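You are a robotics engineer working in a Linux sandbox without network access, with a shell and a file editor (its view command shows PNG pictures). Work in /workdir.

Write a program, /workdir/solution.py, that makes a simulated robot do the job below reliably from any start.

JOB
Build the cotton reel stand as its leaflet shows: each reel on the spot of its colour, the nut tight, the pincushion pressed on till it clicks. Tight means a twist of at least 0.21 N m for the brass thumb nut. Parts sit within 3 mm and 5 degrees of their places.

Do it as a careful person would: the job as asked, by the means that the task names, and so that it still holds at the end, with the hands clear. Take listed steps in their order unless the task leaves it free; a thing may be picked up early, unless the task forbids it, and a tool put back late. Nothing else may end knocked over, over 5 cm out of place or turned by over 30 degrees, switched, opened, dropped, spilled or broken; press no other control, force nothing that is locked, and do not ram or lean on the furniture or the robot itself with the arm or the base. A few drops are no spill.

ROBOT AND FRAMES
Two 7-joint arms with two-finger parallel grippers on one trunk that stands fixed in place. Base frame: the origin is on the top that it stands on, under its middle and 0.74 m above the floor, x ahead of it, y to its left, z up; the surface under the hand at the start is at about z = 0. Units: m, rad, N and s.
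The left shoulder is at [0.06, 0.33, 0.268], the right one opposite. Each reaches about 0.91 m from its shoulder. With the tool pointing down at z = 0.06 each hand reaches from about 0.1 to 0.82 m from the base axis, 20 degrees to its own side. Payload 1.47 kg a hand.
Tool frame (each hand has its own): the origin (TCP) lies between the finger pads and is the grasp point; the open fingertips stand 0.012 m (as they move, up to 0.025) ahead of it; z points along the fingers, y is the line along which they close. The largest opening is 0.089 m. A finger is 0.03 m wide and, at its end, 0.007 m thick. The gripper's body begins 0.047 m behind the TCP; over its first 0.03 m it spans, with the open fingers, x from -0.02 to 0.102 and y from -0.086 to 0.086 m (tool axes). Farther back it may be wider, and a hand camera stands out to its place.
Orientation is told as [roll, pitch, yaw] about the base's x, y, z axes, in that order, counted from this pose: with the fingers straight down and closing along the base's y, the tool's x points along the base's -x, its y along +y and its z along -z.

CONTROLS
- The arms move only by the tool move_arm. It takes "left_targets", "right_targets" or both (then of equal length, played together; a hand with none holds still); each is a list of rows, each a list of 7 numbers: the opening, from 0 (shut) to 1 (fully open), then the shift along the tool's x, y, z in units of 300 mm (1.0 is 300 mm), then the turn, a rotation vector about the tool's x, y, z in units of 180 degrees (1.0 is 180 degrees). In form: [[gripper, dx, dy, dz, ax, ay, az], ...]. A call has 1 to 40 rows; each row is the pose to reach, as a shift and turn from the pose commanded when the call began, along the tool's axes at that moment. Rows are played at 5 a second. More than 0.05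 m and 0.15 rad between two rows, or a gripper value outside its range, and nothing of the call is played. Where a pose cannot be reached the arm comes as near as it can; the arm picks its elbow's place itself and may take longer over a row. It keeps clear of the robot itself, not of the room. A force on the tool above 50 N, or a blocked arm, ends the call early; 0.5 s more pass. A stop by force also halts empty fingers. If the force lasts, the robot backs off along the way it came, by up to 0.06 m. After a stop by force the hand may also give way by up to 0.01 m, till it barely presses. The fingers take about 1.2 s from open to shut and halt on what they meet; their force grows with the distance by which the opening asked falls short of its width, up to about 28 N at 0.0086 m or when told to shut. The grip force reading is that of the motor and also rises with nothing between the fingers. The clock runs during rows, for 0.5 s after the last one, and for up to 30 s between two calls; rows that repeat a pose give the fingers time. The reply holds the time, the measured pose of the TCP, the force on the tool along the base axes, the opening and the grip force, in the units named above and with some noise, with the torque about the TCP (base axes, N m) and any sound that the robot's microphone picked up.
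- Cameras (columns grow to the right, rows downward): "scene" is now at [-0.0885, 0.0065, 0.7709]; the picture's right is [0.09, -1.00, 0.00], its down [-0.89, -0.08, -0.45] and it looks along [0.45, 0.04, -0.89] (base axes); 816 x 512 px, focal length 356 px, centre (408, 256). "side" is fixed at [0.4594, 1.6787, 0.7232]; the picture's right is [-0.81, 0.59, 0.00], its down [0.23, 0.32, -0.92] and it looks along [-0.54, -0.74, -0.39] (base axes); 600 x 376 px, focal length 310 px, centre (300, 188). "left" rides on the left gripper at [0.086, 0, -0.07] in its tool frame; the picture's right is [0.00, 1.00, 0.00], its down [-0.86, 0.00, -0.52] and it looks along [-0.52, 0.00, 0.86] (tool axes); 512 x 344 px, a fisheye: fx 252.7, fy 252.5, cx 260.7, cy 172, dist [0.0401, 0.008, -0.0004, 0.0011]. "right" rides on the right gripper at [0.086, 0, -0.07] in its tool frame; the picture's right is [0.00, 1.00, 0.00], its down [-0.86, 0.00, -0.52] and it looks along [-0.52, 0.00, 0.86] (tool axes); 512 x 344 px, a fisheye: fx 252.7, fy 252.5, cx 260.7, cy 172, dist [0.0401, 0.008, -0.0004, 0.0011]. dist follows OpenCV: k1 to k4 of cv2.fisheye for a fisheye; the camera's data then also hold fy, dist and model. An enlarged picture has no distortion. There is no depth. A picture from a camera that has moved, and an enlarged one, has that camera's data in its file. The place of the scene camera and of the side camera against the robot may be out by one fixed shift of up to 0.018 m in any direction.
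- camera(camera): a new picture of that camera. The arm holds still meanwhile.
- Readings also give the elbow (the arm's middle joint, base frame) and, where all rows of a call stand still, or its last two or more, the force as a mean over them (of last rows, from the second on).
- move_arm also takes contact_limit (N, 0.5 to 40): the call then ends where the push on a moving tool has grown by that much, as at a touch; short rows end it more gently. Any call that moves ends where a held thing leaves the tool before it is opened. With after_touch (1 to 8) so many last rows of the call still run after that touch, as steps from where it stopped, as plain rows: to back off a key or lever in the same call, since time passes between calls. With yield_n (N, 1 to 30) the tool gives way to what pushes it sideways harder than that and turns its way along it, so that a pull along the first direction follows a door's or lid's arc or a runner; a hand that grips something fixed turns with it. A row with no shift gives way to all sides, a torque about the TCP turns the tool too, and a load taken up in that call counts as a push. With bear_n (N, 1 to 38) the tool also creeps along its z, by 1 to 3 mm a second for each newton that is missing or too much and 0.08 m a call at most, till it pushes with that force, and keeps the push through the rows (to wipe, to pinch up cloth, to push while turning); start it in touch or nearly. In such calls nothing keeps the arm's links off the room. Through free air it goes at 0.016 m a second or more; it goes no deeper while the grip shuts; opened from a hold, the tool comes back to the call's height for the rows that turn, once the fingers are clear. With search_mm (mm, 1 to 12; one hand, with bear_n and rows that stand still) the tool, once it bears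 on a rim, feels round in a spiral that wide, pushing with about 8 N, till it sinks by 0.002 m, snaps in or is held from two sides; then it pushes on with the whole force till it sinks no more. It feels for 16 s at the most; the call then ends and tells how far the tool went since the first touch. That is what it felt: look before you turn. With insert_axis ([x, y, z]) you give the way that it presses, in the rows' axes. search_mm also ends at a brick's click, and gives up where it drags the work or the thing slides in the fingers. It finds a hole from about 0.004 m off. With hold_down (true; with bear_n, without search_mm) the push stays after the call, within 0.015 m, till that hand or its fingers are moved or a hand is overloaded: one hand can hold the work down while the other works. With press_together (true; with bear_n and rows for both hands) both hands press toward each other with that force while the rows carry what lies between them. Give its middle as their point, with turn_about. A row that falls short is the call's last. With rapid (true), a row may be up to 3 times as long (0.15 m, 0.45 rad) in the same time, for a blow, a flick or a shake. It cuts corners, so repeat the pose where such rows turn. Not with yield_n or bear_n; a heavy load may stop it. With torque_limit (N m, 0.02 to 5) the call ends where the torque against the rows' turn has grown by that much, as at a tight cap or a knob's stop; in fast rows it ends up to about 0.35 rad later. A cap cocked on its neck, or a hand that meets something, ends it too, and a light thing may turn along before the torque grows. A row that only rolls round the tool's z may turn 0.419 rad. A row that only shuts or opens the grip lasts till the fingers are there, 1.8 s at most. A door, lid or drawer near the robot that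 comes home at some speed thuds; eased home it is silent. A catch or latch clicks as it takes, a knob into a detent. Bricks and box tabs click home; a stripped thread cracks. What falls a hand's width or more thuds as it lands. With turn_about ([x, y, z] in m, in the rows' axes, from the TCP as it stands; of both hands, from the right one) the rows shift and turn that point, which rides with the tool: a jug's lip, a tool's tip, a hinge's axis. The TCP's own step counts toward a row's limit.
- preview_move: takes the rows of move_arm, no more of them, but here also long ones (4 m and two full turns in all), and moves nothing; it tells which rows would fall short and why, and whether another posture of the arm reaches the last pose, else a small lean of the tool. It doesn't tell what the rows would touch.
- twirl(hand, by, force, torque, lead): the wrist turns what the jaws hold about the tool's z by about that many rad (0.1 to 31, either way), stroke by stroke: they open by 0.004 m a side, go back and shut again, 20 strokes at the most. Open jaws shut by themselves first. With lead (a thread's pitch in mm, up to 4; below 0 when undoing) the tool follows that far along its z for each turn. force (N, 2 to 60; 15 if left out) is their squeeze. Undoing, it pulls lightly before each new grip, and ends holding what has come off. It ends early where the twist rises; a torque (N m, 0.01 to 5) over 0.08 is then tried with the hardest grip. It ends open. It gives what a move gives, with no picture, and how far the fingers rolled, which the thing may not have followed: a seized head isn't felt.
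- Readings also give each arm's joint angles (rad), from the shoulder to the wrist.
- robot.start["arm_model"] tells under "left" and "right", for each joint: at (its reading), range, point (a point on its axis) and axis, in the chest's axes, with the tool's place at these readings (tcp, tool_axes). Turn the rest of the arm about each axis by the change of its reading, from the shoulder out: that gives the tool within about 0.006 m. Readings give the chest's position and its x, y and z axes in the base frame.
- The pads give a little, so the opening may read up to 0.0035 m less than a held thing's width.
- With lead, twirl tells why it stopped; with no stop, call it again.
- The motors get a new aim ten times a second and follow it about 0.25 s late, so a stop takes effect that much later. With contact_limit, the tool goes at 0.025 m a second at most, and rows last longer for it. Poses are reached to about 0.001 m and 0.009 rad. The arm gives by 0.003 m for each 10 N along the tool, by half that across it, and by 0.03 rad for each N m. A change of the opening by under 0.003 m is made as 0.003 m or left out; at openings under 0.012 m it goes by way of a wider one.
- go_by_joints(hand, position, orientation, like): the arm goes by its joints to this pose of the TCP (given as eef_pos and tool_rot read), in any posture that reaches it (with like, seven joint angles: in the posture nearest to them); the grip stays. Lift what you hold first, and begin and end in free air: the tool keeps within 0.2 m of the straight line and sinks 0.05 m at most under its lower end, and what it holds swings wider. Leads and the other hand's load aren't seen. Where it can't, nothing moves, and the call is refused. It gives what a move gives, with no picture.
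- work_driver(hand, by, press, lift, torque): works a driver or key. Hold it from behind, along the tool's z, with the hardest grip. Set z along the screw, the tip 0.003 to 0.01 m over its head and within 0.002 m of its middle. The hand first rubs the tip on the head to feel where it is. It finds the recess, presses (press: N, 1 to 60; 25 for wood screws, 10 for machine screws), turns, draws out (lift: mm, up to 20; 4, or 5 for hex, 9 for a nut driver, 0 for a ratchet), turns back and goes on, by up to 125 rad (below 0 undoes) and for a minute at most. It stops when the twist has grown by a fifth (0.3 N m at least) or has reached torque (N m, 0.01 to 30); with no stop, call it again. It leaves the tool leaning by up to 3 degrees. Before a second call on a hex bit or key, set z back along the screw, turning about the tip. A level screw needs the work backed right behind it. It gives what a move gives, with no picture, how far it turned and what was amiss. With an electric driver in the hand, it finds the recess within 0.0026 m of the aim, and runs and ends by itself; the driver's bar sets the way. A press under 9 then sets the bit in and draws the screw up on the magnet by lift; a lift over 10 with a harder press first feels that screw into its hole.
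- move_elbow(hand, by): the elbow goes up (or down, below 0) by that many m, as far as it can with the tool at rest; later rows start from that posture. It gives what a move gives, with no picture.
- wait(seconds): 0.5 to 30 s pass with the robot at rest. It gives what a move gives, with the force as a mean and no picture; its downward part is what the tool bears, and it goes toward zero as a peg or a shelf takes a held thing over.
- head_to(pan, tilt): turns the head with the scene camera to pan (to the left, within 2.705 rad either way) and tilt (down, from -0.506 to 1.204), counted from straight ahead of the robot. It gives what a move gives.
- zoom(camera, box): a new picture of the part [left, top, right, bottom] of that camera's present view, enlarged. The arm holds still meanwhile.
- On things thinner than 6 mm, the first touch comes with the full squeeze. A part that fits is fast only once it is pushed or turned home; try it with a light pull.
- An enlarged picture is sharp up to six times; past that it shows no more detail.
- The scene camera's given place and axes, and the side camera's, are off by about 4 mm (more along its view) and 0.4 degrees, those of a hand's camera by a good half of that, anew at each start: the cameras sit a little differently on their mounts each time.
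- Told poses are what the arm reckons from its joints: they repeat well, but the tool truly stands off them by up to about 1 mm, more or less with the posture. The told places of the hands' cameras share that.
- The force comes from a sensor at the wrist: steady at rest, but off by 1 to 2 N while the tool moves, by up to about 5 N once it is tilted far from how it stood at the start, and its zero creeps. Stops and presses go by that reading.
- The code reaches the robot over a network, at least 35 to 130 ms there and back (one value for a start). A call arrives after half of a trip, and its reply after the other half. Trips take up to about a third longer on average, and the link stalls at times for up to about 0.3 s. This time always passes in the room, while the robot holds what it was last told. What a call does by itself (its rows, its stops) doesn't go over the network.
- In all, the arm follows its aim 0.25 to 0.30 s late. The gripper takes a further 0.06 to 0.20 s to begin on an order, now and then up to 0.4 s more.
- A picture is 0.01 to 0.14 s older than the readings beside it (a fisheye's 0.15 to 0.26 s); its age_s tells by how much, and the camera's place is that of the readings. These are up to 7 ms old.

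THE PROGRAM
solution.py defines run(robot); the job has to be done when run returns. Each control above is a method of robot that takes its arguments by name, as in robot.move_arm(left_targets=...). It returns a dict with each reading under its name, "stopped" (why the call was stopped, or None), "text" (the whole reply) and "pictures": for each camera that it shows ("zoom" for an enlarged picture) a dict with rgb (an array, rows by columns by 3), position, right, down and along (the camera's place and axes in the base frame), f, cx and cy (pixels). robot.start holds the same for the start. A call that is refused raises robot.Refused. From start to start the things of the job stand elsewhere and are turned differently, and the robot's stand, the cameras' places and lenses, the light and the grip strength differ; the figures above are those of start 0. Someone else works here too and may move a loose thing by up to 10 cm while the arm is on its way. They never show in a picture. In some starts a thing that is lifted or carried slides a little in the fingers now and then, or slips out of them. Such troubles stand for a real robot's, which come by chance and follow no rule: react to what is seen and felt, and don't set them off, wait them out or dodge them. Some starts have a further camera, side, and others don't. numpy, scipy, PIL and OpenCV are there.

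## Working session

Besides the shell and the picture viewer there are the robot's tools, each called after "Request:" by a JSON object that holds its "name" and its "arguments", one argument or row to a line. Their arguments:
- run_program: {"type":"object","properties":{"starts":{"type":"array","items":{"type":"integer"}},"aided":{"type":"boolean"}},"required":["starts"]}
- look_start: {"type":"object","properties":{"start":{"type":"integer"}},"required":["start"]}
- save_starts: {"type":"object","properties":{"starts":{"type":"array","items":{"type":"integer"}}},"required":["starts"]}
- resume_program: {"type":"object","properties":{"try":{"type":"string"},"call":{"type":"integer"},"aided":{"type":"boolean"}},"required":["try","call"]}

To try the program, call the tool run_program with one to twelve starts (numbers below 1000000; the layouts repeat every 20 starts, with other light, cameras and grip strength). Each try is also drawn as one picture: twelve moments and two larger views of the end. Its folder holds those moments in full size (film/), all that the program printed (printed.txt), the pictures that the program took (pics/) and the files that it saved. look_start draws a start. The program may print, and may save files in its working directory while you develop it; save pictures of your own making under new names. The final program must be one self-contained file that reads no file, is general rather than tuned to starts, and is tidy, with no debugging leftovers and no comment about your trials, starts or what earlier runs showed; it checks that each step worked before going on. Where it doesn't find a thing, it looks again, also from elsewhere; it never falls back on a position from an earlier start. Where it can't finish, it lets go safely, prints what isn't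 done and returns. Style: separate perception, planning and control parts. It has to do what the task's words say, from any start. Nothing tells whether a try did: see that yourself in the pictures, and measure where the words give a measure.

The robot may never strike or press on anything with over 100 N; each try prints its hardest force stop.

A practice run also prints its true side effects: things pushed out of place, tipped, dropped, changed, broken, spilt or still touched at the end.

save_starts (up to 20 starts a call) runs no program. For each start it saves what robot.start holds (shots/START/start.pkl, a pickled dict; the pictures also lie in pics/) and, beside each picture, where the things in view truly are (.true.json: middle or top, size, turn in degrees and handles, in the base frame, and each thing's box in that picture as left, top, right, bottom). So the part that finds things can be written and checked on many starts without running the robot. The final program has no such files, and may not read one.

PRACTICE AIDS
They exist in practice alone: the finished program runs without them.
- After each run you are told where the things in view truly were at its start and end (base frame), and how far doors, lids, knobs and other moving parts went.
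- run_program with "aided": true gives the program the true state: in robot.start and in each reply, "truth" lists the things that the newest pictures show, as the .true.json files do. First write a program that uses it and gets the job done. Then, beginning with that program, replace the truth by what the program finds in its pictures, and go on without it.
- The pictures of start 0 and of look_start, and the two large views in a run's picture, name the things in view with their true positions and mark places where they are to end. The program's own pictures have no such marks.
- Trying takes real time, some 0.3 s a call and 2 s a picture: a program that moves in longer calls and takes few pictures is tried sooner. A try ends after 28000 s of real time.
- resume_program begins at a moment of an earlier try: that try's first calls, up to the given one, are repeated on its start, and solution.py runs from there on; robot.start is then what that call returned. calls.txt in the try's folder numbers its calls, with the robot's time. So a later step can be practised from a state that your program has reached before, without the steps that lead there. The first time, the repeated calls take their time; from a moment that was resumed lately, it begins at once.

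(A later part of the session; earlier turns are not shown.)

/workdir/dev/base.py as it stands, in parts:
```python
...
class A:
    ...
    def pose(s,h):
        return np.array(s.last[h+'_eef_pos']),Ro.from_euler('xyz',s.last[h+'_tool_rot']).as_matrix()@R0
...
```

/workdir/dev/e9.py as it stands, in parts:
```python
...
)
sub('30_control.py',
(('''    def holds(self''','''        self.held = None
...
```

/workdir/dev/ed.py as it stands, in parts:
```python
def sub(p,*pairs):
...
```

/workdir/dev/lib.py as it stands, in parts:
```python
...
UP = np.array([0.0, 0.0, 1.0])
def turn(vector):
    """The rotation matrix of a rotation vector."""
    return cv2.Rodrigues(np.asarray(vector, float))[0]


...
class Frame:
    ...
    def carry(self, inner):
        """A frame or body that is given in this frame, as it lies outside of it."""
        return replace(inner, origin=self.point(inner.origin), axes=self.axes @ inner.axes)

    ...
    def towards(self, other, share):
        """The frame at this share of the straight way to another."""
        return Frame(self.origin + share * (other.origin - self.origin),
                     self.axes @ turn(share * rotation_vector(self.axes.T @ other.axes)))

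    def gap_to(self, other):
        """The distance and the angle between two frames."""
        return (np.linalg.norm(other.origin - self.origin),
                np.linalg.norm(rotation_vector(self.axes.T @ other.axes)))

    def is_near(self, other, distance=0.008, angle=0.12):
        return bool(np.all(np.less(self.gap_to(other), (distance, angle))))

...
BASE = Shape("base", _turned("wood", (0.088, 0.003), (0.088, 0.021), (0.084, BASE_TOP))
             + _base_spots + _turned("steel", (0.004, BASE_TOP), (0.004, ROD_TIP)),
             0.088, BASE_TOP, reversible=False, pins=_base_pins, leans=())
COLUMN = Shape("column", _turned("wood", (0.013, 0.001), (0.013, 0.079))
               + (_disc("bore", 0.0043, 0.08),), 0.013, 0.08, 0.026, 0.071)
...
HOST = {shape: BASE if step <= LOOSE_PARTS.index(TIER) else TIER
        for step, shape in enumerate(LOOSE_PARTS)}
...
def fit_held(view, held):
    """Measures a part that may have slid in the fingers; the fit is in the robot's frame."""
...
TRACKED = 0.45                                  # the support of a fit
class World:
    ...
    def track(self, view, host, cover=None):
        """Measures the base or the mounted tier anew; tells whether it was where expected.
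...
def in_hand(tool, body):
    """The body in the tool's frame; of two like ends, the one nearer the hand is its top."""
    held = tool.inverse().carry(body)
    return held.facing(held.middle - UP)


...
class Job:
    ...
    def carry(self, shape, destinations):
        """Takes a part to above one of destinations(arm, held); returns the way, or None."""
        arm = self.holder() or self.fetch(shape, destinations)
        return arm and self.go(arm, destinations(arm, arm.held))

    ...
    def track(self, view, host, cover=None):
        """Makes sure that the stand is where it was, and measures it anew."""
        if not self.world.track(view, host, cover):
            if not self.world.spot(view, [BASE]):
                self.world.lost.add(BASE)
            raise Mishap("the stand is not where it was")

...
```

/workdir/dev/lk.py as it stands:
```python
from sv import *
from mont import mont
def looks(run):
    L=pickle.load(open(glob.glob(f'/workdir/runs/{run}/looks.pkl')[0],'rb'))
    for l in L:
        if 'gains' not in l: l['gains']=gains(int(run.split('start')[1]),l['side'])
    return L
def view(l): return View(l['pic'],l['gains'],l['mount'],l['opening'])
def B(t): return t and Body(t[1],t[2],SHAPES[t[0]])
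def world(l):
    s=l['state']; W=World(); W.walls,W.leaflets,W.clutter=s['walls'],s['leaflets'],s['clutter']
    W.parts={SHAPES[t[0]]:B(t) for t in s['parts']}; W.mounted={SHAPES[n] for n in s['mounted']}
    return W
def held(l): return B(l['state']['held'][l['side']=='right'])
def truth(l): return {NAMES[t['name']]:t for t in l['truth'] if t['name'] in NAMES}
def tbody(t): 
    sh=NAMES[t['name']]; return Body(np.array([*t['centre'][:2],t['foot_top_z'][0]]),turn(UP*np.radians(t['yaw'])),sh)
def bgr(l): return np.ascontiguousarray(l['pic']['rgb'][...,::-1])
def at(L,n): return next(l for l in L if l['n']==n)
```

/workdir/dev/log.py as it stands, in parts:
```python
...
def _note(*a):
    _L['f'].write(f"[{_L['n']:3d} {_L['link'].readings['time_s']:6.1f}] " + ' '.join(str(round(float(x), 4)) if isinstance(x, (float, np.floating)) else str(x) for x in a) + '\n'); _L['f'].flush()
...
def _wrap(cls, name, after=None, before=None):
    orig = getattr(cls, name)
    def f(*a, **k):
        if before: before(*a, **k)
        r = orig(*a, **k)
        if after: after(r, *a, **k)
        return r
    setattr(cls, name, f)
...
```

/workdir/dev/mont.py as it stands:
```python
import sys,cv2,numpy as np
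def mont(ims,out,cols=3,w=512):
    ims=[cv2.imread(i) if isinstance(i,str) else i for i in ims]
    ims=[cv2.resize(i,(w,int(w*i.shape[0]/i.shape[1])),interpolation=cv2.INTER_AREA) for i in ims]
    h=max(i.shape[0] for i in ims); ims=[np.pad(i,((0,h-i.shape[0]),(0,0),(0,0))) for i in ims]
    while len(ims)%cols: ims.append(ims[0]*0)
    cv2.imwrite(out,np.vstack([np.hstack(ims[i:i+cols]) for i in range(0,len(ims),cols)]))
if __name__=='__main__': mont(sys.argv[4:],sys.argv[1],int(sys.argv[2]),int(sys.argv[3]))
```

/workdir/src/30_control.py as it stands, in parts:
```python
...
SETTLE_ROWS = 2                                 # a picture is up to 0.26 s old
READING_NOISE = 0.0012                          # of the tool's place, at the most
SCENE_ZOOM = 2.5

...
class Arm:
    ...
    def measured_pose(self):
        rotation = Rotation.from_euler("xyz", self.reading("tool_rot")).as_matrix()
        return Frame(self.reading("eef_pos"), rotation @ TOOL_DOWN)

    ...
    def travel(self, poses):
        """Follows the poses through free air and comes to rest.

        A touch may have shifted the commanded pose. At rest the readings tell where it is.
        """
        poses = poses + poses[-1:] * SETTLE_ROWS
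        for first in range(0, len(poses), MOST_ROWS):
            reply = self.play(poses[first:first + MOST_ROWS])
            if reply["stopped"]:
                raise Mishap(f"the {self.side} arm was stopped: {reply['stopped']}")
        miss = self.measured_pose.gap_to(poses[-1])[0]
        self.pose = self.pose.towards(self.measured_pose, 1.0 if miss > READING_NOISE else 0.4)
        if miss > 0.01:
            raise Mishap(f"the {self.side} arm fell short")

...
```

```bash
cd /workdir/dev; grep calib ../runs/030_*/trace.txt | cut -c9-; cat > t_q.py <<'E'
from lk import *
import sys
for run in sys.argv[1:]:
  L=looks(run)
  for l in L:
    if l['tag']!='line_up': continue
    v=view(l); h=held(l); W=world(l); T=truth(l); sh=h.shape; host=HOST[sh]
    f=fit_held(v,h); 
    if f.support>TRACKED and not v.tool.carry(h).is_near(f.body,.001,.03): h=in_hand(v.tool,f.body)
    b=v.tool.carry(h); W.track(v,host,b)
    if sh not in T or host not in T: continue
    eh=(W.parts[host].origin-T[host]['centre'])[:2]*1000; ep=(b.middle-T[sh]['centre'])*1000
    eb=(W.parts[host].origin-T[BASE]['centre'])[:2]*1000 if BASE in T else eh
    R=turn(UP*v.tool.yaw)[:2,:2]
    print(run[4:],l['n'],l['side'][0],f"{sh.name[:10]:10s} yaw {np.degrees(v.tool.yaw):5.0f} host",eh.round(1),'rod',eb.round(1),'part',ep.round(1),'rel(hand)',((ep[:2]-eb)@R).round(1),'tilt',T[sh]['tilt'],round(np.degrees(np.arccos(abs(b.axes[2,2]))),1))
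E
python3 t_q.py 034_start74 034_start77 034_start71
```

```text
030_start74/trace.txt:[ 33   54.3] calib 4 [-0.6, -0.0, 0.1, -4.7, 0.7, 0.7] base [ 0.248  -0.0983  0.    ] 14.3 miss 0.1
030_start74/trace.txt:[ 51   82.3] calib 4 [-0.7, 1.0, 5.0, 0.7, 2.6, -2.7] base [ 0.249  -0.0968  0.    ] 14.5 miss 0.2
030_start75/trace.txt:[ 31   55.9] calib 4 [3.0, 0.8, -2.3, 1.6, -0.6, -3.3] base [0.4106 0.0176 0.    ] 9.8 miss 0.1
030_start75/trace.txt:[ 55   88.8] calib 4 [-0.3, -0.2, 0.3, -0.1, 0.5, 4.9] base [0.4115 0.0177 0.    ] 9.4 miss 0.1
030_start76/trace.txt:[ 28   50.5] calib 4 [-0.5, 0.5, 0.6, 0.9, -0.0, -2.4] base [ 0.4134 -0.0354  0.    ] -85.0 miss 0.1
030_start76/trace.txt:[ 52   82.2] calib 4 [1.4, 0.1, -1.6, -1.7, 0.5, -2.6] base [ 0.4143 -0.0349  0.    ] -85.1 miss 0.2
030_start77/trace.txt:[ 33   57.9] calib 4 [2.0, 1.6, -1.3, 4.3, -3.6, -3.5] base [0.4101 0.0513 0.    ] 94.4 miss 0.2
030_start77/trace.txt:[ 57   91.3] calib 4 [-1.3, 0.0, -1.4, -3.7, 0.8, -3.6] base [0.4102 0.0519 0.    ] 94.6 miss 0.2
030_start78/trace.txt:[ 33   58.4] calib 3 [-0.1, -1.1, -5.3, -4.1, -0.4, 4.8] base [0.3513 0.0977 0.    ] 99.5 miss 0.1
030_start78/trace.txt:[ 57   88.9] calib 4 [0.0, 0.8, 3.8, 0.7, -0.2, -0.3] base [0.3516 0.0982 0.    ] 99.6 miss 0.1
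030_start79/trace.txt:[ 33   52.6] calib 4 [0.8, -1.1, -1.7, -0.8, 0.2, -3.6] base [0.3549 0.01   0.    ] -84.8 miss 0.2
030_start79/trace.txt:[ 57   83.9] calib 4 [0.9, -1.9, -1.6, -3.6, 1.5, -2.2] base [0.3546 0.0106 0.    ] -84.9 miss 0.2
start74 99 r column     yaw   180 host [0.8 1.6] rod [0.8 1.6] part [ 0.6  2.5 -1.1] rel(hand) [ 0.2 -1. ] tilt 0 0.0
start74 133 l red reel   yaw  -135 host [-0.   0.2] rod [-0.   0.2] part [-0.1  0.4 -0.4] rel(hand) [-0.1 -0.2] tilt 0 0.1
start74 159 l orange ree yaw   105 host [-0.7  0.8] rod [-0.7  0.8] part [-0.1  0.6  0.4] rel(hand) [-0.4 -0.5] tilt 0 0.1
start74 188 l yellow ree yaw   180 host [-0.9  0.3] rod [-0.9  0.3] part [-0.9 -0.  -0.5] rel(hand) [0.  0.3] tilt 0 0.1
start74 221 l green reel yaw  -135 host [-0.6  0.9] rod [-0.6  0.9] part [-1.2 -0.5 -0.5] rel(hand) [1.4 0.6] tilt 0 0.2
start74 250 r blue reel  yaw   -60 host [-0.9  2.1] rod [-0.9  2.1] part [-0.6  0.8 -0.7] rel(hand) [ 1.3 -0.3] tilt 0 0.4
start74 279 r purple ree yaw   -75 host [-1.7  2.3] rod [-1.7  2.3] part [-1.5  1.2 -0.4] rel(hand) [ 1.2 -0.1] tilt 0 0.2
start74 303 r upper tier yaw   -20 host [-0.4  2.7] rod [-0.4  2.7] part [-0.3  0.4  0.5] rel(hand) [ 0.9 -2.2] tilt 0 0.2
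start74 352 r small whit yaw  -135 host [-0.  2.] rod [-1.  3.] part [-0.5  2.7 -0.3] rel(hand) [-0.1  0.6] tilt 0 0.2
start74 379 r small blac yaw   165 host [1.4 2.5] rod [0.4 3.5] part [ 0.3  3.2 -0.5] rel(hand) [-0.   0.3] tilt 0 0.1
start74 409 r small pink yaw   105 host [0.9 1.7] rod [0.9 2.7] part [1.4 1.  0.4] rel(hand) [-1.8 -0. ] tilt 0 0.2
start74 441 r thumb nut  yaw   105 host [0.2 1.5] rod [0.2 2.5] part [ 1.8  1.8 -0.7] rel(hand) [-1.  -1.3] tilt 0 0.5
start74 534 r pincushion yaw   120 host [1.1 2.6] rod [1.1 3.6] part [ 1.4  2.2 -1.1] rel(hand) [-1.4  0.4] tilt 4 0.2
start77 94 r column     yaw   180 host [0.6 0.6] rod [0.6 0.6] part [ 1.8 -0.4  0.5] rel(hand) [-1.2  1. ] tilt 0 0.5
start77 120 l red reel   yaw   120 host [1.  0.3] rod [1.  0.3] part [0.3 0.8 0.6] rel(hand) [0.8 0.3] tilt 0 0.0
start77 144 l orange ree yaw  -180 host [1.2 0. ] rod [1.2 0. ] part [ 0.5  0.4 -0.3] rel(hand) [ 0.7 -0.4] tilt 0 0.1
start77 171 l yellow ree yaw  -120 host [ 1.4 -0.2] rod [ 1.4 -0.2] part [ 0.9 -0.5  0.1] rel(hand) [ 0.5 -0.3] tilt 0 0.1
start77 201 l green reel yaw   -60 host [1.4 0.2] rod [1.4 0.2] part [0.3 0.2 0.4] rel(hand) [-0.6 -1. ] tilt 0 0.1
start77 253 r blue reel  yaw     0 host [1.9 0.7] rod [1.9 0.7] part [ 1.2 -0.3  0.6] rel(hand) [-0.6 -1. ] tilt 1 0.2
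start77 277 l purple ree yaw    60 host [1.8 0.4] rod [1.8 0.4] part [1.2 0.1 0.2] rel(hand) [-0.5  0.3] tilt 0 0.2
start77 310 r upper tier yaw   -65 host [2.  0.6] rod [2.  0.6] part [ 0.9  0.1 -0.4] rel(hand) [ 0.1 -1.2] tilt 2 2.2
start77 377 l small whit yaw   120 host [ 0.2 -0.1] rod [ 1.2 -0.1] part [ 1.2  0.4 -0. ] rel(hand) [ 0.4 -0.2] tilt 0 0.4
start77 407 l small blac yaw    60 host [0.7 0.3] rod [1.7 0.3] part [ 0.4  0.1 -0. ] rel(hand) [-0.8  1. ] tilt 2 1.8
start77 431 l small pink yaw    15 host [1.  0.8] rod [2.  0.8] part [ 0.4 -0.4  0. ] rel(hand) [-1.9 -0.8] tilt 0 0.1
start77 455 r thumb nut  yaw   -60 host [1.  1.1] rod [2.  1.1] part [ 0.6  0.5 -0.6] rel(hand) [-0.1 -1.5] tilt 0 0.3
start77 540 r pincushion yaw   -60 host [0.6 0.7] rod [0.6 1.7] part [ 0.4 -0.1 -0.5] rel(hand) [ 1.5 -1.1] tilt 0 2.7
start71 100 l column     yaw  -120 host [-0.1  1.1] rod [-0.1  1.1] part [ 0.5  1.2 -0.6] rel(hand) [-0.4  0.5] tilt 0 0.0
start71 135 l red reel   yaw   150 host [-0.2  1. ] rod [-0.2  1. ] part [-0.5 -0.  -0.9] rel(hand) [-0.3  1. ] tilt 0 0.8
start71 162 r orange ree yaw   -90 host [0.7 1.6] rod [0.7 1.6] part [ 0.4  0.2 -0.4] rel(hand) [ 1.4 -0.2] tilt 0 0.1
start71 192 r yellow ree yaw   -30 host [ 0.7 -0.4] rod [ 0.7 -0.4] part [ 0.9 -0.8 -1.2] rel(hand) [ 0.4 -0.3] tilt 0 0.9
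start71 222 l green reel yaw    30 host [-1.   0.8] rod [-1.   0.8] part [-0.4  0.2 -0.7] rel(hand) [ 0.2 -0.8] tilt 0 0.4
start71 249 l blue reel  yaw    90 host [-0.4  0.6] rod [-0.4  0.6] part [-0.1  0.5 -0.7] rel(hand) [-0.1 -0.3] tilt 0 0.4
start71 276 l purple ree yaw    90 host [-0.3  0.4] rod [-0.3  0.4] part [-0.3  0.7 -0.8] rel(hand) [ 0.3 -0. ] tilt 0 0.5
start71 309 r upper tier yaw  -178 host [0.6 0.5] rod [0.6 0.5] part [ 0.2  0.5 -1.1] rel(hand) [0.4 0.1] tilt 0 0.9
start71 374 l small whit yaw  -150 host [-0.2  0.3] rod [-0.2  0.3] part [-0.3  1.1 -0.7] rel(hand) [-0.3 -0.7] tilt 1 0.1
start71 400 l small blac yaw   150 host [0.1 0.4] rod [0.1 0.4] part [-0.3  0.8 -1. ] rel(hand) [ 0.6 -0.2] tilt 1 0.7
start71 430 r small pink yaw    90 host [1.2 1.3] rod [1.2 1.3] part [ 1.   1.5 -1.8] rel(hand) [0.3 0.2] tilt 0 0.5
start71 460 r thumb nut  yaw   105 host [1.3 1.4] rod [1.3 1.4] part [ 0.6  1.4 -1.8] rel(hand) [0.1 0.7] tilt 0 6.8
start71 544 r pincushion yaw    75 host [0.6 1. ] rod [1.6 1. ] part [ 1.4 -0.1 -0.4] rel(hand) [-1.1 -0.1] tilt 0 0.1
```

```bash
cd /workdir/dev; python3 - <<'E'
from ed import sub
sub('30_control.py',('''        miss = self.measured_pose.gap_to(poses[-1])[0]
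        self.pose = self.pose.towards(self.measured_pose, 1.0 if miss > READING_NOISE else 0.4)
        if miss > 0.01:
''','''        self.pose = self.pose.towards(self.measured_pose, 0.5)
        if self.measured_pose.gap_to(poses[-1])[0] > 0.01:
'''),('''READING_NOISE = 0.0012                          # of the tool's place, at the most
''',''),('''        A touch may have shifted the commanded pose. At rest the readings tell where it is.
''','''        A touch may shift the commanded pose, so its record is drawn towards the noisy readings.
'''))
E
cat >> log.py <<'E'
_wrap(Job, 'back_out', lambda r, j, a: _note('== back_out', a.side, r, len(a.trail)))
E
cd ..; ./build.sh dev/log.py dev/drop2.py
```

```text
2496 solution.py
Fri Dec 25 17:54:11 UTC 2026
```

Request:
{"name": "run_program", "arguments": {
  "starts": [4,17,9],
  "aided": true
}}

```text
start 4: the program ran to its end; ended at 1225 s after 525 calls; force stops 0; side effects: reel nut is still touched; picture: runs/035_start4/film.png
truly, at the start (base frame, m): reel stand base middle [0.418, -0.125, 0.09], turned 1.0 degrees; red cotton reel middle [0.389, 0.181, 0.023], turned -31.0 degrees; orange cotton reel middle [0.186, 0.035, 0.023], turned 110.0 degrees; yellow cotton reel middle [0.479, 0.04, 0.023], turned 45.0 degrees; green cotton reel middle [0.131, 0.197, 0.023], turned -54.0 degrees; blue cotton reel middle [0.328, 0.015, 0.023], turned -23.0 degrees; purple cotton reel middle [0.262, -0.084, 0.023], turned 34.0 degrees; small white cotton reel middle [0.203, -0.451, 0.016], turned -127.0 degrees; small black cotton reel middle [0.291, -0.301, 0.016], turned -56.0 degrees; small pink cotton reel middle [0.356, -0.308, 0.016], turned -124.0 degrees; turned column middle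 [0.212, 0.168, 0.04], turned -25.0 degrees; upper tier middle [0.145, -0.087, 0.022], turned -124.0 degrees; brass thumb nut middle [0.228, -0.541, 0.007], turned 167.0 degrees; pincushion middle [0.466, -0.285, 0.019], turned 17.0 degrees; reel stand leaflet middle [0.633, -0.038, 0.133], turned -89.0 degrees; red peg middle [0.458, 0.38, 0.065], turned 90.0 degrees
truly, at the end (base frame, m): reel stand base middle [0.418, -0.125, 0.09], turned 1.0 degrees; red cotton reel middle [0.389, 0.181, 0.023], turned -31.0 degrees; orange cotton reel middle [0.186, 0.035, 0.023], turned 110.0 degrees; yellow cotton reel middle [0.479, 0.04, 0.023], turned 45.0 degrees; green cotton reel middle [0.383, 0.08, 0.023], turned -23.0 degrees; blue cotton reel middle [0.328, 0.015, 0.023], turned -23.0 degrees; purple cotton reel middle [0.262, -0.084, 0.023], turned 34.0 degrees; small white cotton reel middle [0.203, -0.451, 0.016], turned -127.0 degrees; small black cotton reel middle [0.291, -0.301, 0.016], turned -56.0 degrees; small pink cotton reel middle [0.356, -0.308, 0.016], turned -124.0 degrees; turned column middle [0.146, 0.261, 0.012], turned -118.0 degrees; upper tier middle [0.145, -0.087, 0.022], turned -124.0 degrees; brass thumb nut middle [0.417, -0.123, 0.215], turned 112.0 degrees; pincushion middle [0.255, 0.122, 0.019], turned 15.0 degrees; reel stand leaflet middle [0.633, -0.038, 0.133], turned -89.0 degrees; red peg middle [0.401, 0.44, 0.065], turned 90.0 degrees
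Trying again: the left arm was stopped: stopped in row 5 (left hand): the held thing left the tool; the commanded pose is now the measured one.
Trying again: the thumb nut rests another way up than it seemed.
Trying again: the stand is not where it was.
Trying again: the stand is not where it was.
Trying again: the stand is not where it was.
Trying again: the stand is not where it was.
Trying again: the stand is not where it was.
Trying again: the stand is not where it was.
Trying again: the stand is not where it was.
The stand is built.

start 17: the program ran to its end; ended at 1033 s after 423 calls; force stops 0; side effects: none; picture: runs/035_start17/film.png
truly, at the start (base frame, m): reel stand base middle [0.409, 0.051, 0.09], turned 94.0 degrees; red cotton reel middle [0.337, 0.214, 0.023], turned 128.0 degrees; orange cotton reel middle [0.597, 0.39, 0.023], turned -119.0 degrees; yellow cotton reel middle [0.325, 0.458, 0.023], turned -92.0 degrees; green cotton reel middle [0.417, 0.198, 0.023], turned 34.0 degrees; blue cotton reel middle [0.24, 0.159, 0.023], turned -6.0 degrees; purple cotton reel middle [0.46, 0.381, 0.023], turned -135.0 degrees; small white cotton reel middle [0.142, 0.072, 0.016], turned -17.0 degrees; small black cotton reel middle [0.241, -0.075, 0.016], turned 71.0 degrees; small pink cotton reel middle [0.256, 0.076, 0.016], turned 16.0 degrees; turned column middle [0.173, 0.133, 0.04], turned -162.0 degrees; upper tier middle [0.129, -0.155, 0.022], turned -126.0 degrees; brass thumb nut middle [0.372, -0.288, 0.007], turned -162.0 degrees; pincushion middle [0.339, -0.111, 0.019], turned -103.0 degrees; reel stand leaflet middle [0.627, 0.06, 0.133], turned -90.0 degrees; red peg middle [0.401, 0.58, 0.065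], turned 90.0 degrees
truly, at the end (base frame, m): reel stand base middle [0.409, 0.051, 0.09], turned 94.0 degrees; red cotton reel middle [0.337, 0.214, 0.023], turned 128.0 degrees; orange cotton reel middle [0.597, 0.39, 0.023], turned -119.0 degrees; yellow cotton reel middle [0.325, 0.458, 0.023], turned -92.0 degrees; green cotton reel middle [0.417, 0.198, 0.023], turned 34.0 degrees; blue cotton reel middle [0.24, 0.159, 0.023], turned -6.0 degrees; purple cotton reel middle [0.46, 0.381, 0.023], turned -135.0 degrees; small white cotton reel middle [0.142, 0.072, 0.016], turned -17.0 degrees; small black cotton reel middle [0.241, -0.075, 0.016], turned 71.0 degrees; small pink cotton reel middle [0.256, 0.076, 0.016], turned 16.0 degrees; turned column middle [0.173, 0.133, 0.04], turned -162.0 degrees; upper tier middle [0.129, -0.155, 0.022], turned -126.0 degrees; brass thumb nut middle [0.01, 0.12, 0.007], turned 45.0 degrees; pincushion middle [0.175, -0.099, 0.021], turned 114.0 degrees; red peg middle [0.401, 0.58, 0.065], turned 90.0 degrees
Trying again: the thumb nut rests another way up than it seemed.
Trying again: the thumb nut rests another way up than it seemed.
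Trying again: things round the thumb nut have moved.
Trying again: things round the thumb nut have moved.
Trying again: the fingers did not close on the thumb nut.
Trying again: things round the thumb nut have moved.
Trying again: the thumb nut is not where it was.
Trying again: the thumb nut is not where it was.
The stand is built.

start 9: the program ran to its end; ended at 456 s after 231 calls; force stops 0; side effects: none; picture: runs/035_start9/film.png
truly, at the start (base frame, m): reel stand base middle [0.378, 0.06, 0.09], turned -90.0 degrees; red cotton reel middle [0.198, 0.093, 0.023], turned 114.0 degrees; orange cotton reel middle [0.358, 0.359, 0.023], turned -58.0 degrees; yellow cotton reel middle [0.201, 0.185, 0.023], turned -41.0 degrees; green cotton reel middle [0.456, 0.385, 0.023], turned 149.0 degrees; blue cotton reel middle [0.471, -0.096, 0.023], turned -12.0 degrees; purple cotton reel middle [0.246, 0.017, 0.023], turned -81.0 degrees; small white cotton reel middle [0.491, -0.215, 0.016], turned 133.0 degrees; small black cotton reel middle [0.168, -0.039, 0.016], turned 113.0 degrees; small pink cotton reel middle [0.254, -0.235, 0.016], turned 64.0 degrees; turned column middle [0.457, 0.253, 0.04], turned 127.0 degrees; upper tier middle [0.336, -0.116, 0.022], turned 91.0 degrees; brass thumb nut middle [0.231, -0.065, 0.007], turned -116.0 degrees; pincushion middle [0.522, -0.305, 0.019], turned -95.0 degrees; reel stand leaflet middle [0.627, 0.06, 0.133], turned -90.0 degrees
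truly, at the end (base frame, m): reel stand base middle [0.378, 0.06, 0.09], turned -90.0 degrees; red cotton reel middle [0.198, 0.093, 0.023], turned 114.0 degrees; orange cotton reel middle [0.358, 0.359, 0.023], turned -58.0 degrees; yellow cotton reel middle [0.201, 0.185, 0.023], turned -41.0 degrees; green cotton reel middle [0.456, 0.385, 0.023], turned 149.0 degrees; blue cotton reel middle [0.471, -0.096, 0.023], turned -12.0 degrees; purple cotton reel middle [0.246, 0.017, 0.023], turned -81.0 degrees; small white cotton reel middle [0.491, -0.215, 0.016], turned 133.0 degrees; small black cotton reel middle [0.168, -0.039, 0.016], turned 113.0 degrees; small pink cotton reel middle [0.254, -0.235, 0.016], turned 64.0 degrees; turned column middle [0.457, 0.253, 0.04], turned 127.0 degrees; upper tier middle [0.336, -0.116, 0.022], turned 91.0 degrees; brass thumb nut middle [0.092, -0.256, 0.014], turned 68.0 degrees; pincushion middle [0.522, -0.305, 0.019], turned -95.0 degrees; red peg middle [0.401, 0.58, 0.065], turned 90.0 degrees
Trying again: the thumb nut can't be moved.
Trying again: the thumb nut can't be moved.
Trying again: the thumb nut can't be moved.
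Trying again: the thumb nut can't be moved.
Trying again: the thumb nut can't be moved.
Trying again: the thumb nut can't be moved.
Trying again: the thumb nut can't be moved.
The stand is built.
```

```bash
cd /workdir/runs; for r in 035_start4 035_start17 035_start9; do echo $r; grep -v "measure\|judge\|calib\|PREVIEW" $r/trace.txt | sed 's/\* move_arm.*\(heard\|stopped in\)/\1/' | cut -c1-170 | tail -n 48; done
```

```text
035_start4
[280  631.5]   stopped in row 3 (left hand): the force on the tool changed by as much as was asked; the commanded pose now lies on the row's line, as far along as the too
[288  643.5] == aside thumb nut
[297  685.9] grasp right tilt 0.58 yaw 135 [0.16  0.1   0.014]
[298  685.9]     seen pincushion [255.8, 121.1, 19.0] lean 0 true ([255.0, 122.0, 19.0], 0)
[298  685.9]     seen thumb nut [159.5, 96.6, 7.0] lean 180 true ([159.0, 97.0, 7.0], 180)
[308  730.5]   stopped in row 3 (right hand): the force on the tool changed by as much as was asked; the commanded pose now lies on the row's line, as far along as the to
[315  740.5] == aside thumb nut
[321  779.0] grasp right tilt -0.9 yaw -75 [ 0.24  -0.16   0.014]
[322  779.0]     seen thumb nut [240.1, -158.1, 7.0] lean 180 true ([240.0, -158.0, 7.0], 180)
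[335  809.5]   stopped in row 3 (right hand): the force on the tool changed by as much as was asked; the commanded pose now lies on the row's line, as far along as the to
[349  833.1] grasp right tilt -0.0 yaw -90 [0.26   0.047  0.0136]
[350  833.1]     seen pincushion [256.1, 122.6, 19.0] lean 0 true ([255.0, 122.0, 19.0], 0)
[350  833.1]     seen thumb nut [259.0, 40.3, 13.6] lean 90 true ([257.0, 42.0, 14.0], 90)
[359  853.1]     line_up thumb nu sup 1.0 n 85 d [2.0, 0.7, 1.2] rot [-0.7, 0.0, -0.0]
[359  853.1]     track base sup 0.0 n 0 d [0.0, 0.0, 0.0] rot [0.0, 0.0, 0.0]
[359  853.1] !! MISHAP the stand is not where it was
[360  854.6] == search ['base']
[372  864.5]     seen pincushion [253.8, 121.9, 19.0] lean 0 true ([255.0, 122.0, 19.0], 0)
[384  912.9]     line_up thumb nu sup 1.0 n 85 d [0.1, -0.0, 0.0] rot [-0.1, 0.0, 0.0]
[384  912.9]     track base sup 0.0 n 0 d [0.0, 0.0, 0.0] rot [0.0, 0.0, 0.0]
[384  912.9] !! MISHAP the stand is not where it was
[385  914.3] == search ['base']
[400  926.6]     seen pincushion [253.8, 121.8, 19.0] lean 0 true ([255.0, 122.0, 19.0], 0)
[412  975.0]     line_up thumb nu sup 1.0 n 84 d [0.0, -0.0, 0.0] rot [-0.0, -0.0, -0.0]
[412  975.0]     track base sup 0.0 n 0 d [0.0, 0.0, 0.0] rot [0.0, 0.0, 0.0]
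[412  975.0] !! MISHAP the stand is not where it was
[413  976.5] == search ['base']
[428  988.8]     seen pincushion [253.7, 121.9, 19.0] lean 0 true ([255.0, 122.0, 19.0], 0)
[440 1037.2]     line_up thumb nu sup 0.99 n 92 d [-0.1, -0.1, 1.6] rot [-1.6, -0.0, -0.0]
[440 1037.2]     track base sup 0.0 n 0 d [0.0, 0.0, 0.0] rot [0.0, 0.0, 0.0]
[440 1037.2] !! MISHAP the stand is not where it was
[441 1038.7] == search ['base']
[456 1051.1]     seen pincushion [253.7, 121.8, 19.0] lean 0 true ([255.0, 122.0, 19.0], 0)
[468 1099.6]     line_up thumb nu sup 0.97 n 92 d [-0.2, 0.0, 0.1] rot [0.1, 0.0, 0.0]
[468 1099.6]     track base sup 0.0 n 0 d [0.0, 0.0, 0.0] rot [0.0, 0.0, 0.0]
[468 1099.6] !! MISHAP the stand is not where it was
[469 1101.0] == search ['base']
[484 1113.3]     seen pincushion [253.8, 121.8, 19.0] lean 0 true ([255.0, 122.0, 19.0], 0)
[496 1161.7]     line_up thumb nu sup 0.99 n 94 d [1.3, 0.0, 0.4] rot [-2.2, -0.0, -0.0]
[496 1161.7]     track base sup 0.0 n 0 d [0.0, 0.0, 0.0] rot [0.0, 0.0, 0.0]
[496 1161.7] !! MISHAP the stand is not where it was
[497 1163.1] == search ['base']
[512 1175.4]     seen pincushion [253.8, 121.8, 19.0] lean 0 true ([255.0, 122.0, 19.0], 0)
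[524 1223.9]     line_up thumb nu sup 0.99 n 96 d [0.1, -0.0, -0.1] rot [-0.1, 0.0, -0.0]
[524 1223.9]     track base sup 0.0 n 0 d [0.0, 0.0, 0.0] rot [0.0, 0.0, 0.0]
[524 1223.9] !! MISHAP the stand is not where it was
[525 1225.3] == FAILED thumb nut 7 attempts at one step failed
[525 1225.3] end cpu 1418
035_start17
[119  189.2]     seen thumb nut [72.9, -114.6, 7.0] lean 180 true ([74.0, -115.0, 7.0], 0)
[125  224.3] == aside thumb nut
[131  253.2] grasp right tilt 0.58 yaw 165 [ 0.0729 -0.1146  0.014 ]
[132  253.2]     seen thumb nut [74.3, -114.5, 7.0] lean 0 true ([74.0, -115.0, 7.0], 0)
[132  253.2] !! MISHAP the thumb nut rests another way up than it seemed
[139  277.6] grasp right tilt 0.58 yaw 165 [ 0.0743 -0.1145  0.    ]
[140  277.6]     seen thumb nut [73.7, -114.2, 7.0] lean 0 true ([74.0, -115.0, 7.0], 0)
[152  302.9]     line_up thumb nu sup 0.78 n 99 d [-1.0, -0.1, 1.0] rot [-0.1, -0.5, 0.0]
[152  302.9]     track base sup 0.99 n 133 d [0.4, 0.3, 0.0] rot [0.0, 0.0, -0.0]
[153  304.6] == OVER PIN thumb nut true ([407.0, 52.0, 204.0], 1) base [408.8, 52.4, 0.0]
[157  310.5]   heard: thud
[157  310.5] == DROP thumb nut
[162  319.8] == search ['thumb nut']
[174  328.4] == sweep thumb nut
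[269  560.8]     seen thumb nut [343.7, 29.4, 33.0] lean 180 true ([10.0, 120.0, 7.0], 0)
[277  578.4] grasp right tilt -0.0 yaw -120 [ 0.337  -0.1146  0.    ]
[287  592.4]     line_up pincushi sup 0.82 n 71 d [0.4, 0.1, 0.2] rot [2.0, -1.1, 0.0]
[287  592.4]     track base sup 0.99 n 273 d [-0.4, -0.3, 0.0] rot [0.0, 0.0, 0.0]
[288  594.2] == OVER PIN pincushion true ([410.0, 52.0, 216.0], 0) base [408.4, 52.1, 0.0]
[293  601.4]   heard: thud
[293  601.4] == DROP pincushion
[298  613.3] == search ['pincushion']
[310  621.9]     seen pincushion [176.0, -97.7, 18.2] lean 180 true ([175.0, -99.0, 21.0], 169)
[316  661.4] == aside thumb nut
[320  702.5] grasp right tilt 0.58 yaw -60 [0.3437 0.0294 0.04  ]
[321  702.5]     seen thumb nut [348.7, 25.8, 39.6] lean 90 true ([10.0, 120.0, 7.0], 0)
[321  702.5] !! MISHAP the thumb nut rests another way up than it seemed
[340  748.5] grasp right tilt 0.6 yaw -50 [0.3532 0.0205 0.0396]
[341  748.5]     seen thumb nut [347.1, 24.5, 39.6] lean 90 true ([10.0, 120.0, 7.0], 0)
[341  748.5] !! MISHAP things round the thumb nut have moved
[351  789.1] grasp right tilt 0.6 yaw -37 [0.3527 0.0203 0.0396]
[352  789.1]     seen thumb nut [347.2, 24.6, 39.6] lean 90 true ([10.0, 120.0, 7.0], 0)
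[352  789.1] !! MISHAP things round the thumb nut have moved
[362  825.5] grasp right tilt 0.6 yaw -49 [0.3518 0.0193 0.0396]
[363  825.5]     seen thumb nut [347.0, 24.4, 39.6] lean 90 true ([10.0, 120.0, 7.0], 0)
[367  857.2] !! MISHAP the fingers did not close on the thumb nut
[378  876.9] grasp right tilt 0.6 yaw -44 [0.352  0.0196 0.0396]
[379  876.9]     seen thumb nut [346.2, 23.2, 39.6] lean 90 true ([10.0, 120.0, 7.0], 0)
[379  876.9] !! MISHAP things round the thumb nut have moved
[389  920.4] grasp right tilt 0.6 yaw -31 [0.3521 0.0196 0.0396]
[390  920.4] !! MISHAP the thumb nut is not where it was
[394  950.3] == search ['thumb nut']
[406  958.4]     seen pincushion [176.0, -97.7, 18.2] lean 180 true ([175.0, -99.0, 21.0], 169)
[406  958.4]     seen thumb nut [346.4, 26.2, 39.6] lean 90 true ([10.0, 120.0, 7.0], 0)
[418 1008.1] grasp left tilt 0.6 yaw 85 [0.347  0.0332 0.0396]
[419 1008.1] !! MISHAP the thumb nut is not where it was
[423 1033.3] == FAILED thumb nut 7 attempts at one step failed
[423 1033.3] end cpu 585
035_start9
[ 74  129.7] shift [-7.2, 8.0, -3.5] walls (0.7540000000000002, -0.5700000000000001)
[ 83  142.8] grasp left tilt -0.0 yaw -165 [ 0.231  -0.0665 -0.    ]
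[ 93  156.3]     line_up thumb nu sup 0.91 n 92 d [-1.3, 0.1, 1.4] rot [0.2, -0.7, 0.0]
[ 93  156.3]     track base sup 1.0 n 260 d [1.1, 0.0, 0.0] rot [0.0, 0.0, -0.1]
[ 94  157.8] == OVER PIN thumb nut true ([376.0, 60.0, 204.0], 1) base [378.8, 59.5, 0.0]
[ 98  163.8]   heard: thud
[ 98  163.8] == DROP thumb nut
[105  175.0] == search ['thumb nut']
[117  183.6]     seen thumb nut [94.0, -256.6, 13.6] lean 90 true ([92.0, -256.0, 14.0], 90)
[123  212.2] == aside thumb nut
[123  212.2] !! MISHAP the thumb nut can't be moved
[123  212.2] == search ['thumb nut']
[135  225.2]     seen thumb nut [94.0, -257.0, 13.6] lean 90 true ([92.0, -256.0, 14.0], 90)
[141  253.6] == aside thumb nut
[141  253.6] !! MISHAP the thumb nut can't be moved
[141  253.6] == search ['thumb nut']
[153  266.4]     seen thumb nut [94.1, -257.0, 13.6] lean 90 true ([92.0, -256.0, 14.0], 90)
[159  294.2] == aside thumb nut
[159  294.2] !! MISHAP the thumb nut can't be moved
[159  294.2] == search ['thumb nut']
[171  306.8]     seen thumb nut [94.2, -256.9, 13.6] lean 90 true ([92.0, -256.0, 14.0], 90)
[177  335.0] == aside thumb nut
[177  335.0] !! MISHAP the thumb nut can't be moved
[177  335.0] == search ['thumb nut']
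[189  347.9]     seen thumb nut [94.1, -256.9, 13.6] lean 90 true ([92.0, -256.0, 14.0], 90)
[195  376.1] == aside thumb nut
[195  376.1] !! MISHAP the thumb nut can't be moved
[195  376.1] == search ['thumb nut']
[207  388.8]     seen thumb nut [94.0, -257.1, 13.6] lean 90 true ([92.0, -256.0, 14.0], 90)
[213  416.6] == aside thumb nut
[213  416.6] !! MISHAP the thumb nut can't be moved
[213  416.6] == search ['thumb nut']
[225  428.8]     seen thumb nut [93.9, -256.8, 13.6] lean 90 true ([92.0, -256.0, 14.0], 90)
[231  455.9] == aside thumb nut
[231  455.9] !! MISHAP the thumb nut can't be moved
[231  455.9] == FAILED thumb nut 7 attempts at one step failed
[231  455.9] end cpu 224
```

```bash
cd /workdir/runs; grep -v "measure\|judge\|calib\|PREVIEW" 035_start4/trace.txt | sed 's/\* move_arm.*\(heard\|stopped in\)/\1/' | cut -c1-150 | head -n 52; cd ../dev; python3 - <<'E'
from lk import *
last=None
for l in looks('035_start4'):
    T=truth(l); c=T.get(COLUMN)
    if c and (c['centre'],c['tilt'])!=last: last=(c['centre'],c['tilt']); print(l['n'],l['tag'],l['side'],last)
E
```

```text
[ 46  100.8] shift [-4.1, 10.2, -14.1] walls (0.7660000000000002, -0.7780000000000002)
[ 49  106.0] grasp right tilt -0.0 yaw -90 [ 0.228 -0.541  0.   ]
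[ 62  122.6]     line_up thumb nu sup 0.96 n 91 d [-1.1, -0.0, 1.1] rot [0.3, -0.0, -0.0]
[ 62  122.6]     track base sup 1.0 n 276 d [0.6, -0.1, 0.0] rot [0.0, 0.0, -0.4]
[ 63  124.0] == OVER PIN thumb nut true ([417.0, -124.0, 204.0], 0) base [419.2, -124.4, -0.0]
[ 68  131.6]   heard: thud
[ 68  131.6] == DROP thumb nut
[ 76  144.3] == search ['thumb nut']
[ 88  153.2]     seen thumb nut [275.1, 180.0, 7.0] lean 180 true ([277.0, 180.0, 7.0], 180)
[ 94  187.6] == aside thumb nut
[100  214.9] grasp left tilt 0.58 yaw -150 [0.2751 0.18   0.014 ]
[101  214.9]     seen thumb nut [281.9, 183.0, 7.0] lean 180 true ([277.0, 180.0, 7.0], 180)
[112  236.8] == search ['thumb nut']
[124  245.8]     seen thumb nut [323.5, 206.1, 13.6] lean 90 true ([328.0, 207.0, 7.0], 0)
[136  294.2] grasp right tilt 0.35 yaw -152 [0.3173 0.2029 0.0136]
[137  294.2]     seen thumb nut [329.6, 207.0, 7.0] lean 0 true ([328.0, 207.0, 7.0], 0)
[137  294.2] !! MISHAP the thumb nut rests another way up than it seemed
[147  319.6] grasp right tilt -0.0 yaw 180 [0.3296 0.207  0.    ]
[148  319.6]     seen thumb nut [329.1, 206.9, 7.0] lean 0 true ([328.0, 207.0, 7.0], 0)
[157  333.8]     line_up thumb nu sup 0.94 n 94 d [-1.8, 0.0, 1.7] rot [0.0, -0.1, -0.0]
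[157  333.8]     track base sup 1.0 n 267 d [-0.8, -0.1, 0.0] rot [0.0, 0.0, -0.0]
[158  335.3] == OVER PIN thumb nut true ([417.0, -124.0, 204.0], 0) base [418.5, -124.6, -0.0]
[162  341.2]   heard: thud
[162  341.2] == DROP thumb nut
[167  352.1] == search ['thumb nut']
[179  361.0]     seen thumb nut [179.8, 195.2, 7.0] lean 180 true ([181.0, 195.0, 7.0], 180)
[179  361.0]     seen thumb nut [179.7, 195.1, 7.0] lean 180 true ([181.0, 195.0, 7.0], 180)
[191  409.2] grasp right tilt -0.0 yaw 165 [ 0.4672 -0.2849  0.    ]
[201  425.8]     line_up pincushi sup 0.92 n 70 d [0.3, -0.1, -0.5] rot [-0.1, -0.3, -0.0]
[201  425.8]     track base sup 1.0 n 260 d [0.0, -0.0, 0.0] rot [0.0, 0.0, -0.1]
[202  427.2] == OVER PIN pincushion true ([417.0, -124.0, 216.0], 0) base [418.5, -124.6, -0.0]
[209  435.6]   heard: thud
[209  435.6] == DROP pincushion
[220  451.1] == search ['pincushion']
[232  459.9]     seen pincushion [253.8, 122.0, 19.0] lean 0 true ([255.0, 122.0, 19.0], 0)
[232  459.9]     seen thumb nut [180.1, 194.2, 7.0] lean 180 true ([181.0, 195.0, 7.0], 180)
[238  499.5] == aside thumb nut
[238  499.5] == aside green reel
[241  535.0] grasp left tilt -0.6 yaw 0 [ 0.1287  0.1967 -0.    ]
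[242  535.0]     seen thumb nut [177.1, 196.0, 7.0] lean 180 true ([181.0, 195.0, 7.0], 180)
[252  557.1]   stopped in row 3 (left hand): the force on the tool changed by as much as was asked; the commanded pose now lies on the row's line, as 
[257  565.6] == aside thumb nut
[266  608.6] grasp left tilt -0.3 yaw -60 [0.1771 0.196  0.014 ]
[267  608.6]     seen pincushion [253.0, 125.8, 19.0] lean 0 true ([255.0, 122.0, 19.0], 0)
[267  608.6]     seen thumb nut [179.3, 199.6, 7.0] lean 180 true ([181.0, 195.0, 7.0], 180)
[280  631.5]   stopped in row 3 (left hand): the force on the tool changed by as much as was asked; the commanded pose now lies on the row's line, as 
[288  643.5] == aside thumb nut
[297  685.9] grasp right tilt 0.58 yaw 135 [0.16  0.1   0.014]
[298  685.9]     seen pincushion [255.8, 121.1, 19.0] lean 0 true ([255.0, 122.0, 19.0], 0)
[298  685.9]     seen thumb nut [159.5, 96.6, 7.0] lean 180 true ([159.0, 97.0, 7.0], 180)
[308  730.5]   stopped in row 3 (right hand): the force on the tool changed by as much as was asked; the commanded pose now lies on the row's line, as
[315  740.5] == aside thumb nut
19 calibrate right ([0.212, 0.168, 0.04], 0)
192 grasp right ([0.146, 0.261, 0.012], 90)
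```

```bash
cd /workdir/runs/035_start4; ls pics | head -70 | tr '\n' ' '; cd ../../dev; python3 - <<'E'
import glob,cv2,json,numpy as np
from mont import mont
fs=sorted(glob.glob('../runs/035_start4/pics/*scene*.png'))
print(fs[:14])
ims=[]
for f in fs:
    n=int(f.split('/')[-1].split('_')[0])
    if 60<n<200:
        im=cv2.imread(f)[150:420,130:480].copy(); cv2.putText(im,str(n),(2,14),0,.5,(0,255,255)); ims.append(im)
mont(ims,'/tmp/m.png',3,460)
E
```

```text
000_left.json 000_left.png 000_right.json 000_right.png 000_scene.json 000_scene.png 000_side.json 000_side.png 002_scene.json 002_scene.png 009_scene.json 009_scene.png 010_scene.json 010_scene.png 011_zoom.json 011_zoom.png 012_zoom.json 012_zoom.png 013_zoom.json 013_zoom.png 014_zoom.json 014_zoom.png 022_zoom.json 022_zoom.png 025_zoom.json 025_zoom.png 029_zoom.json 029_zoom.png 032_zoom.json 032_zoom.png 041_scene.json 041_scene.png 042_scene.json 042_scene.png 043_zoom.json 043_zoom.png 044_zoom.json 044_zoom.png 045_zoom.json 045_zoom.png 046_zoom.json 046_zoom.png 059_zoom.json 059_zoom.png 062_zoom.json 062_zoom.png 065_zoom.json 065_zoom.png 073_zoom.json 073_zoom.png 098_scene.json 098_scene.png 099_scene.json 099_scene.png 100_zoom.json 100_zoom.png 101_zoom.json 101_zoom.png 102_zoom.json 102_zoom.png 103_zoom.json 103_zoom.png 118_zoom.json 118_zoom.png 122_zoom.json 122_zoom.png 124_zoom.json 124_zoom.png 138_scene.json 138_scene.png ['../runs/035_start4/pics/000_scene.png', '../runs/035_start4/pics/002_scene.png', '../runs/035_start4/pics/009_scene.png', '../runs/035_start4/pics/010_scene.png', '../runs/035_start4/pics/041_scene.png', '../runs/035_start4/pics/042_scene.png', '../runs/035_start4/pics/098_scene.png', '../runs/035_start4/pics/099_scene.png', '../runs/035_start4/pics/138_scene.png',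 '../runs/035_start4/pics/139_scene.png', '../runs/035_start4/pics/198_scene.png', '../runs/035_start4/pics/199_scene.png', '../runs/035_start4/pics/254_scene.png', '../runs/035_start4/pics/255_scene.png']
```

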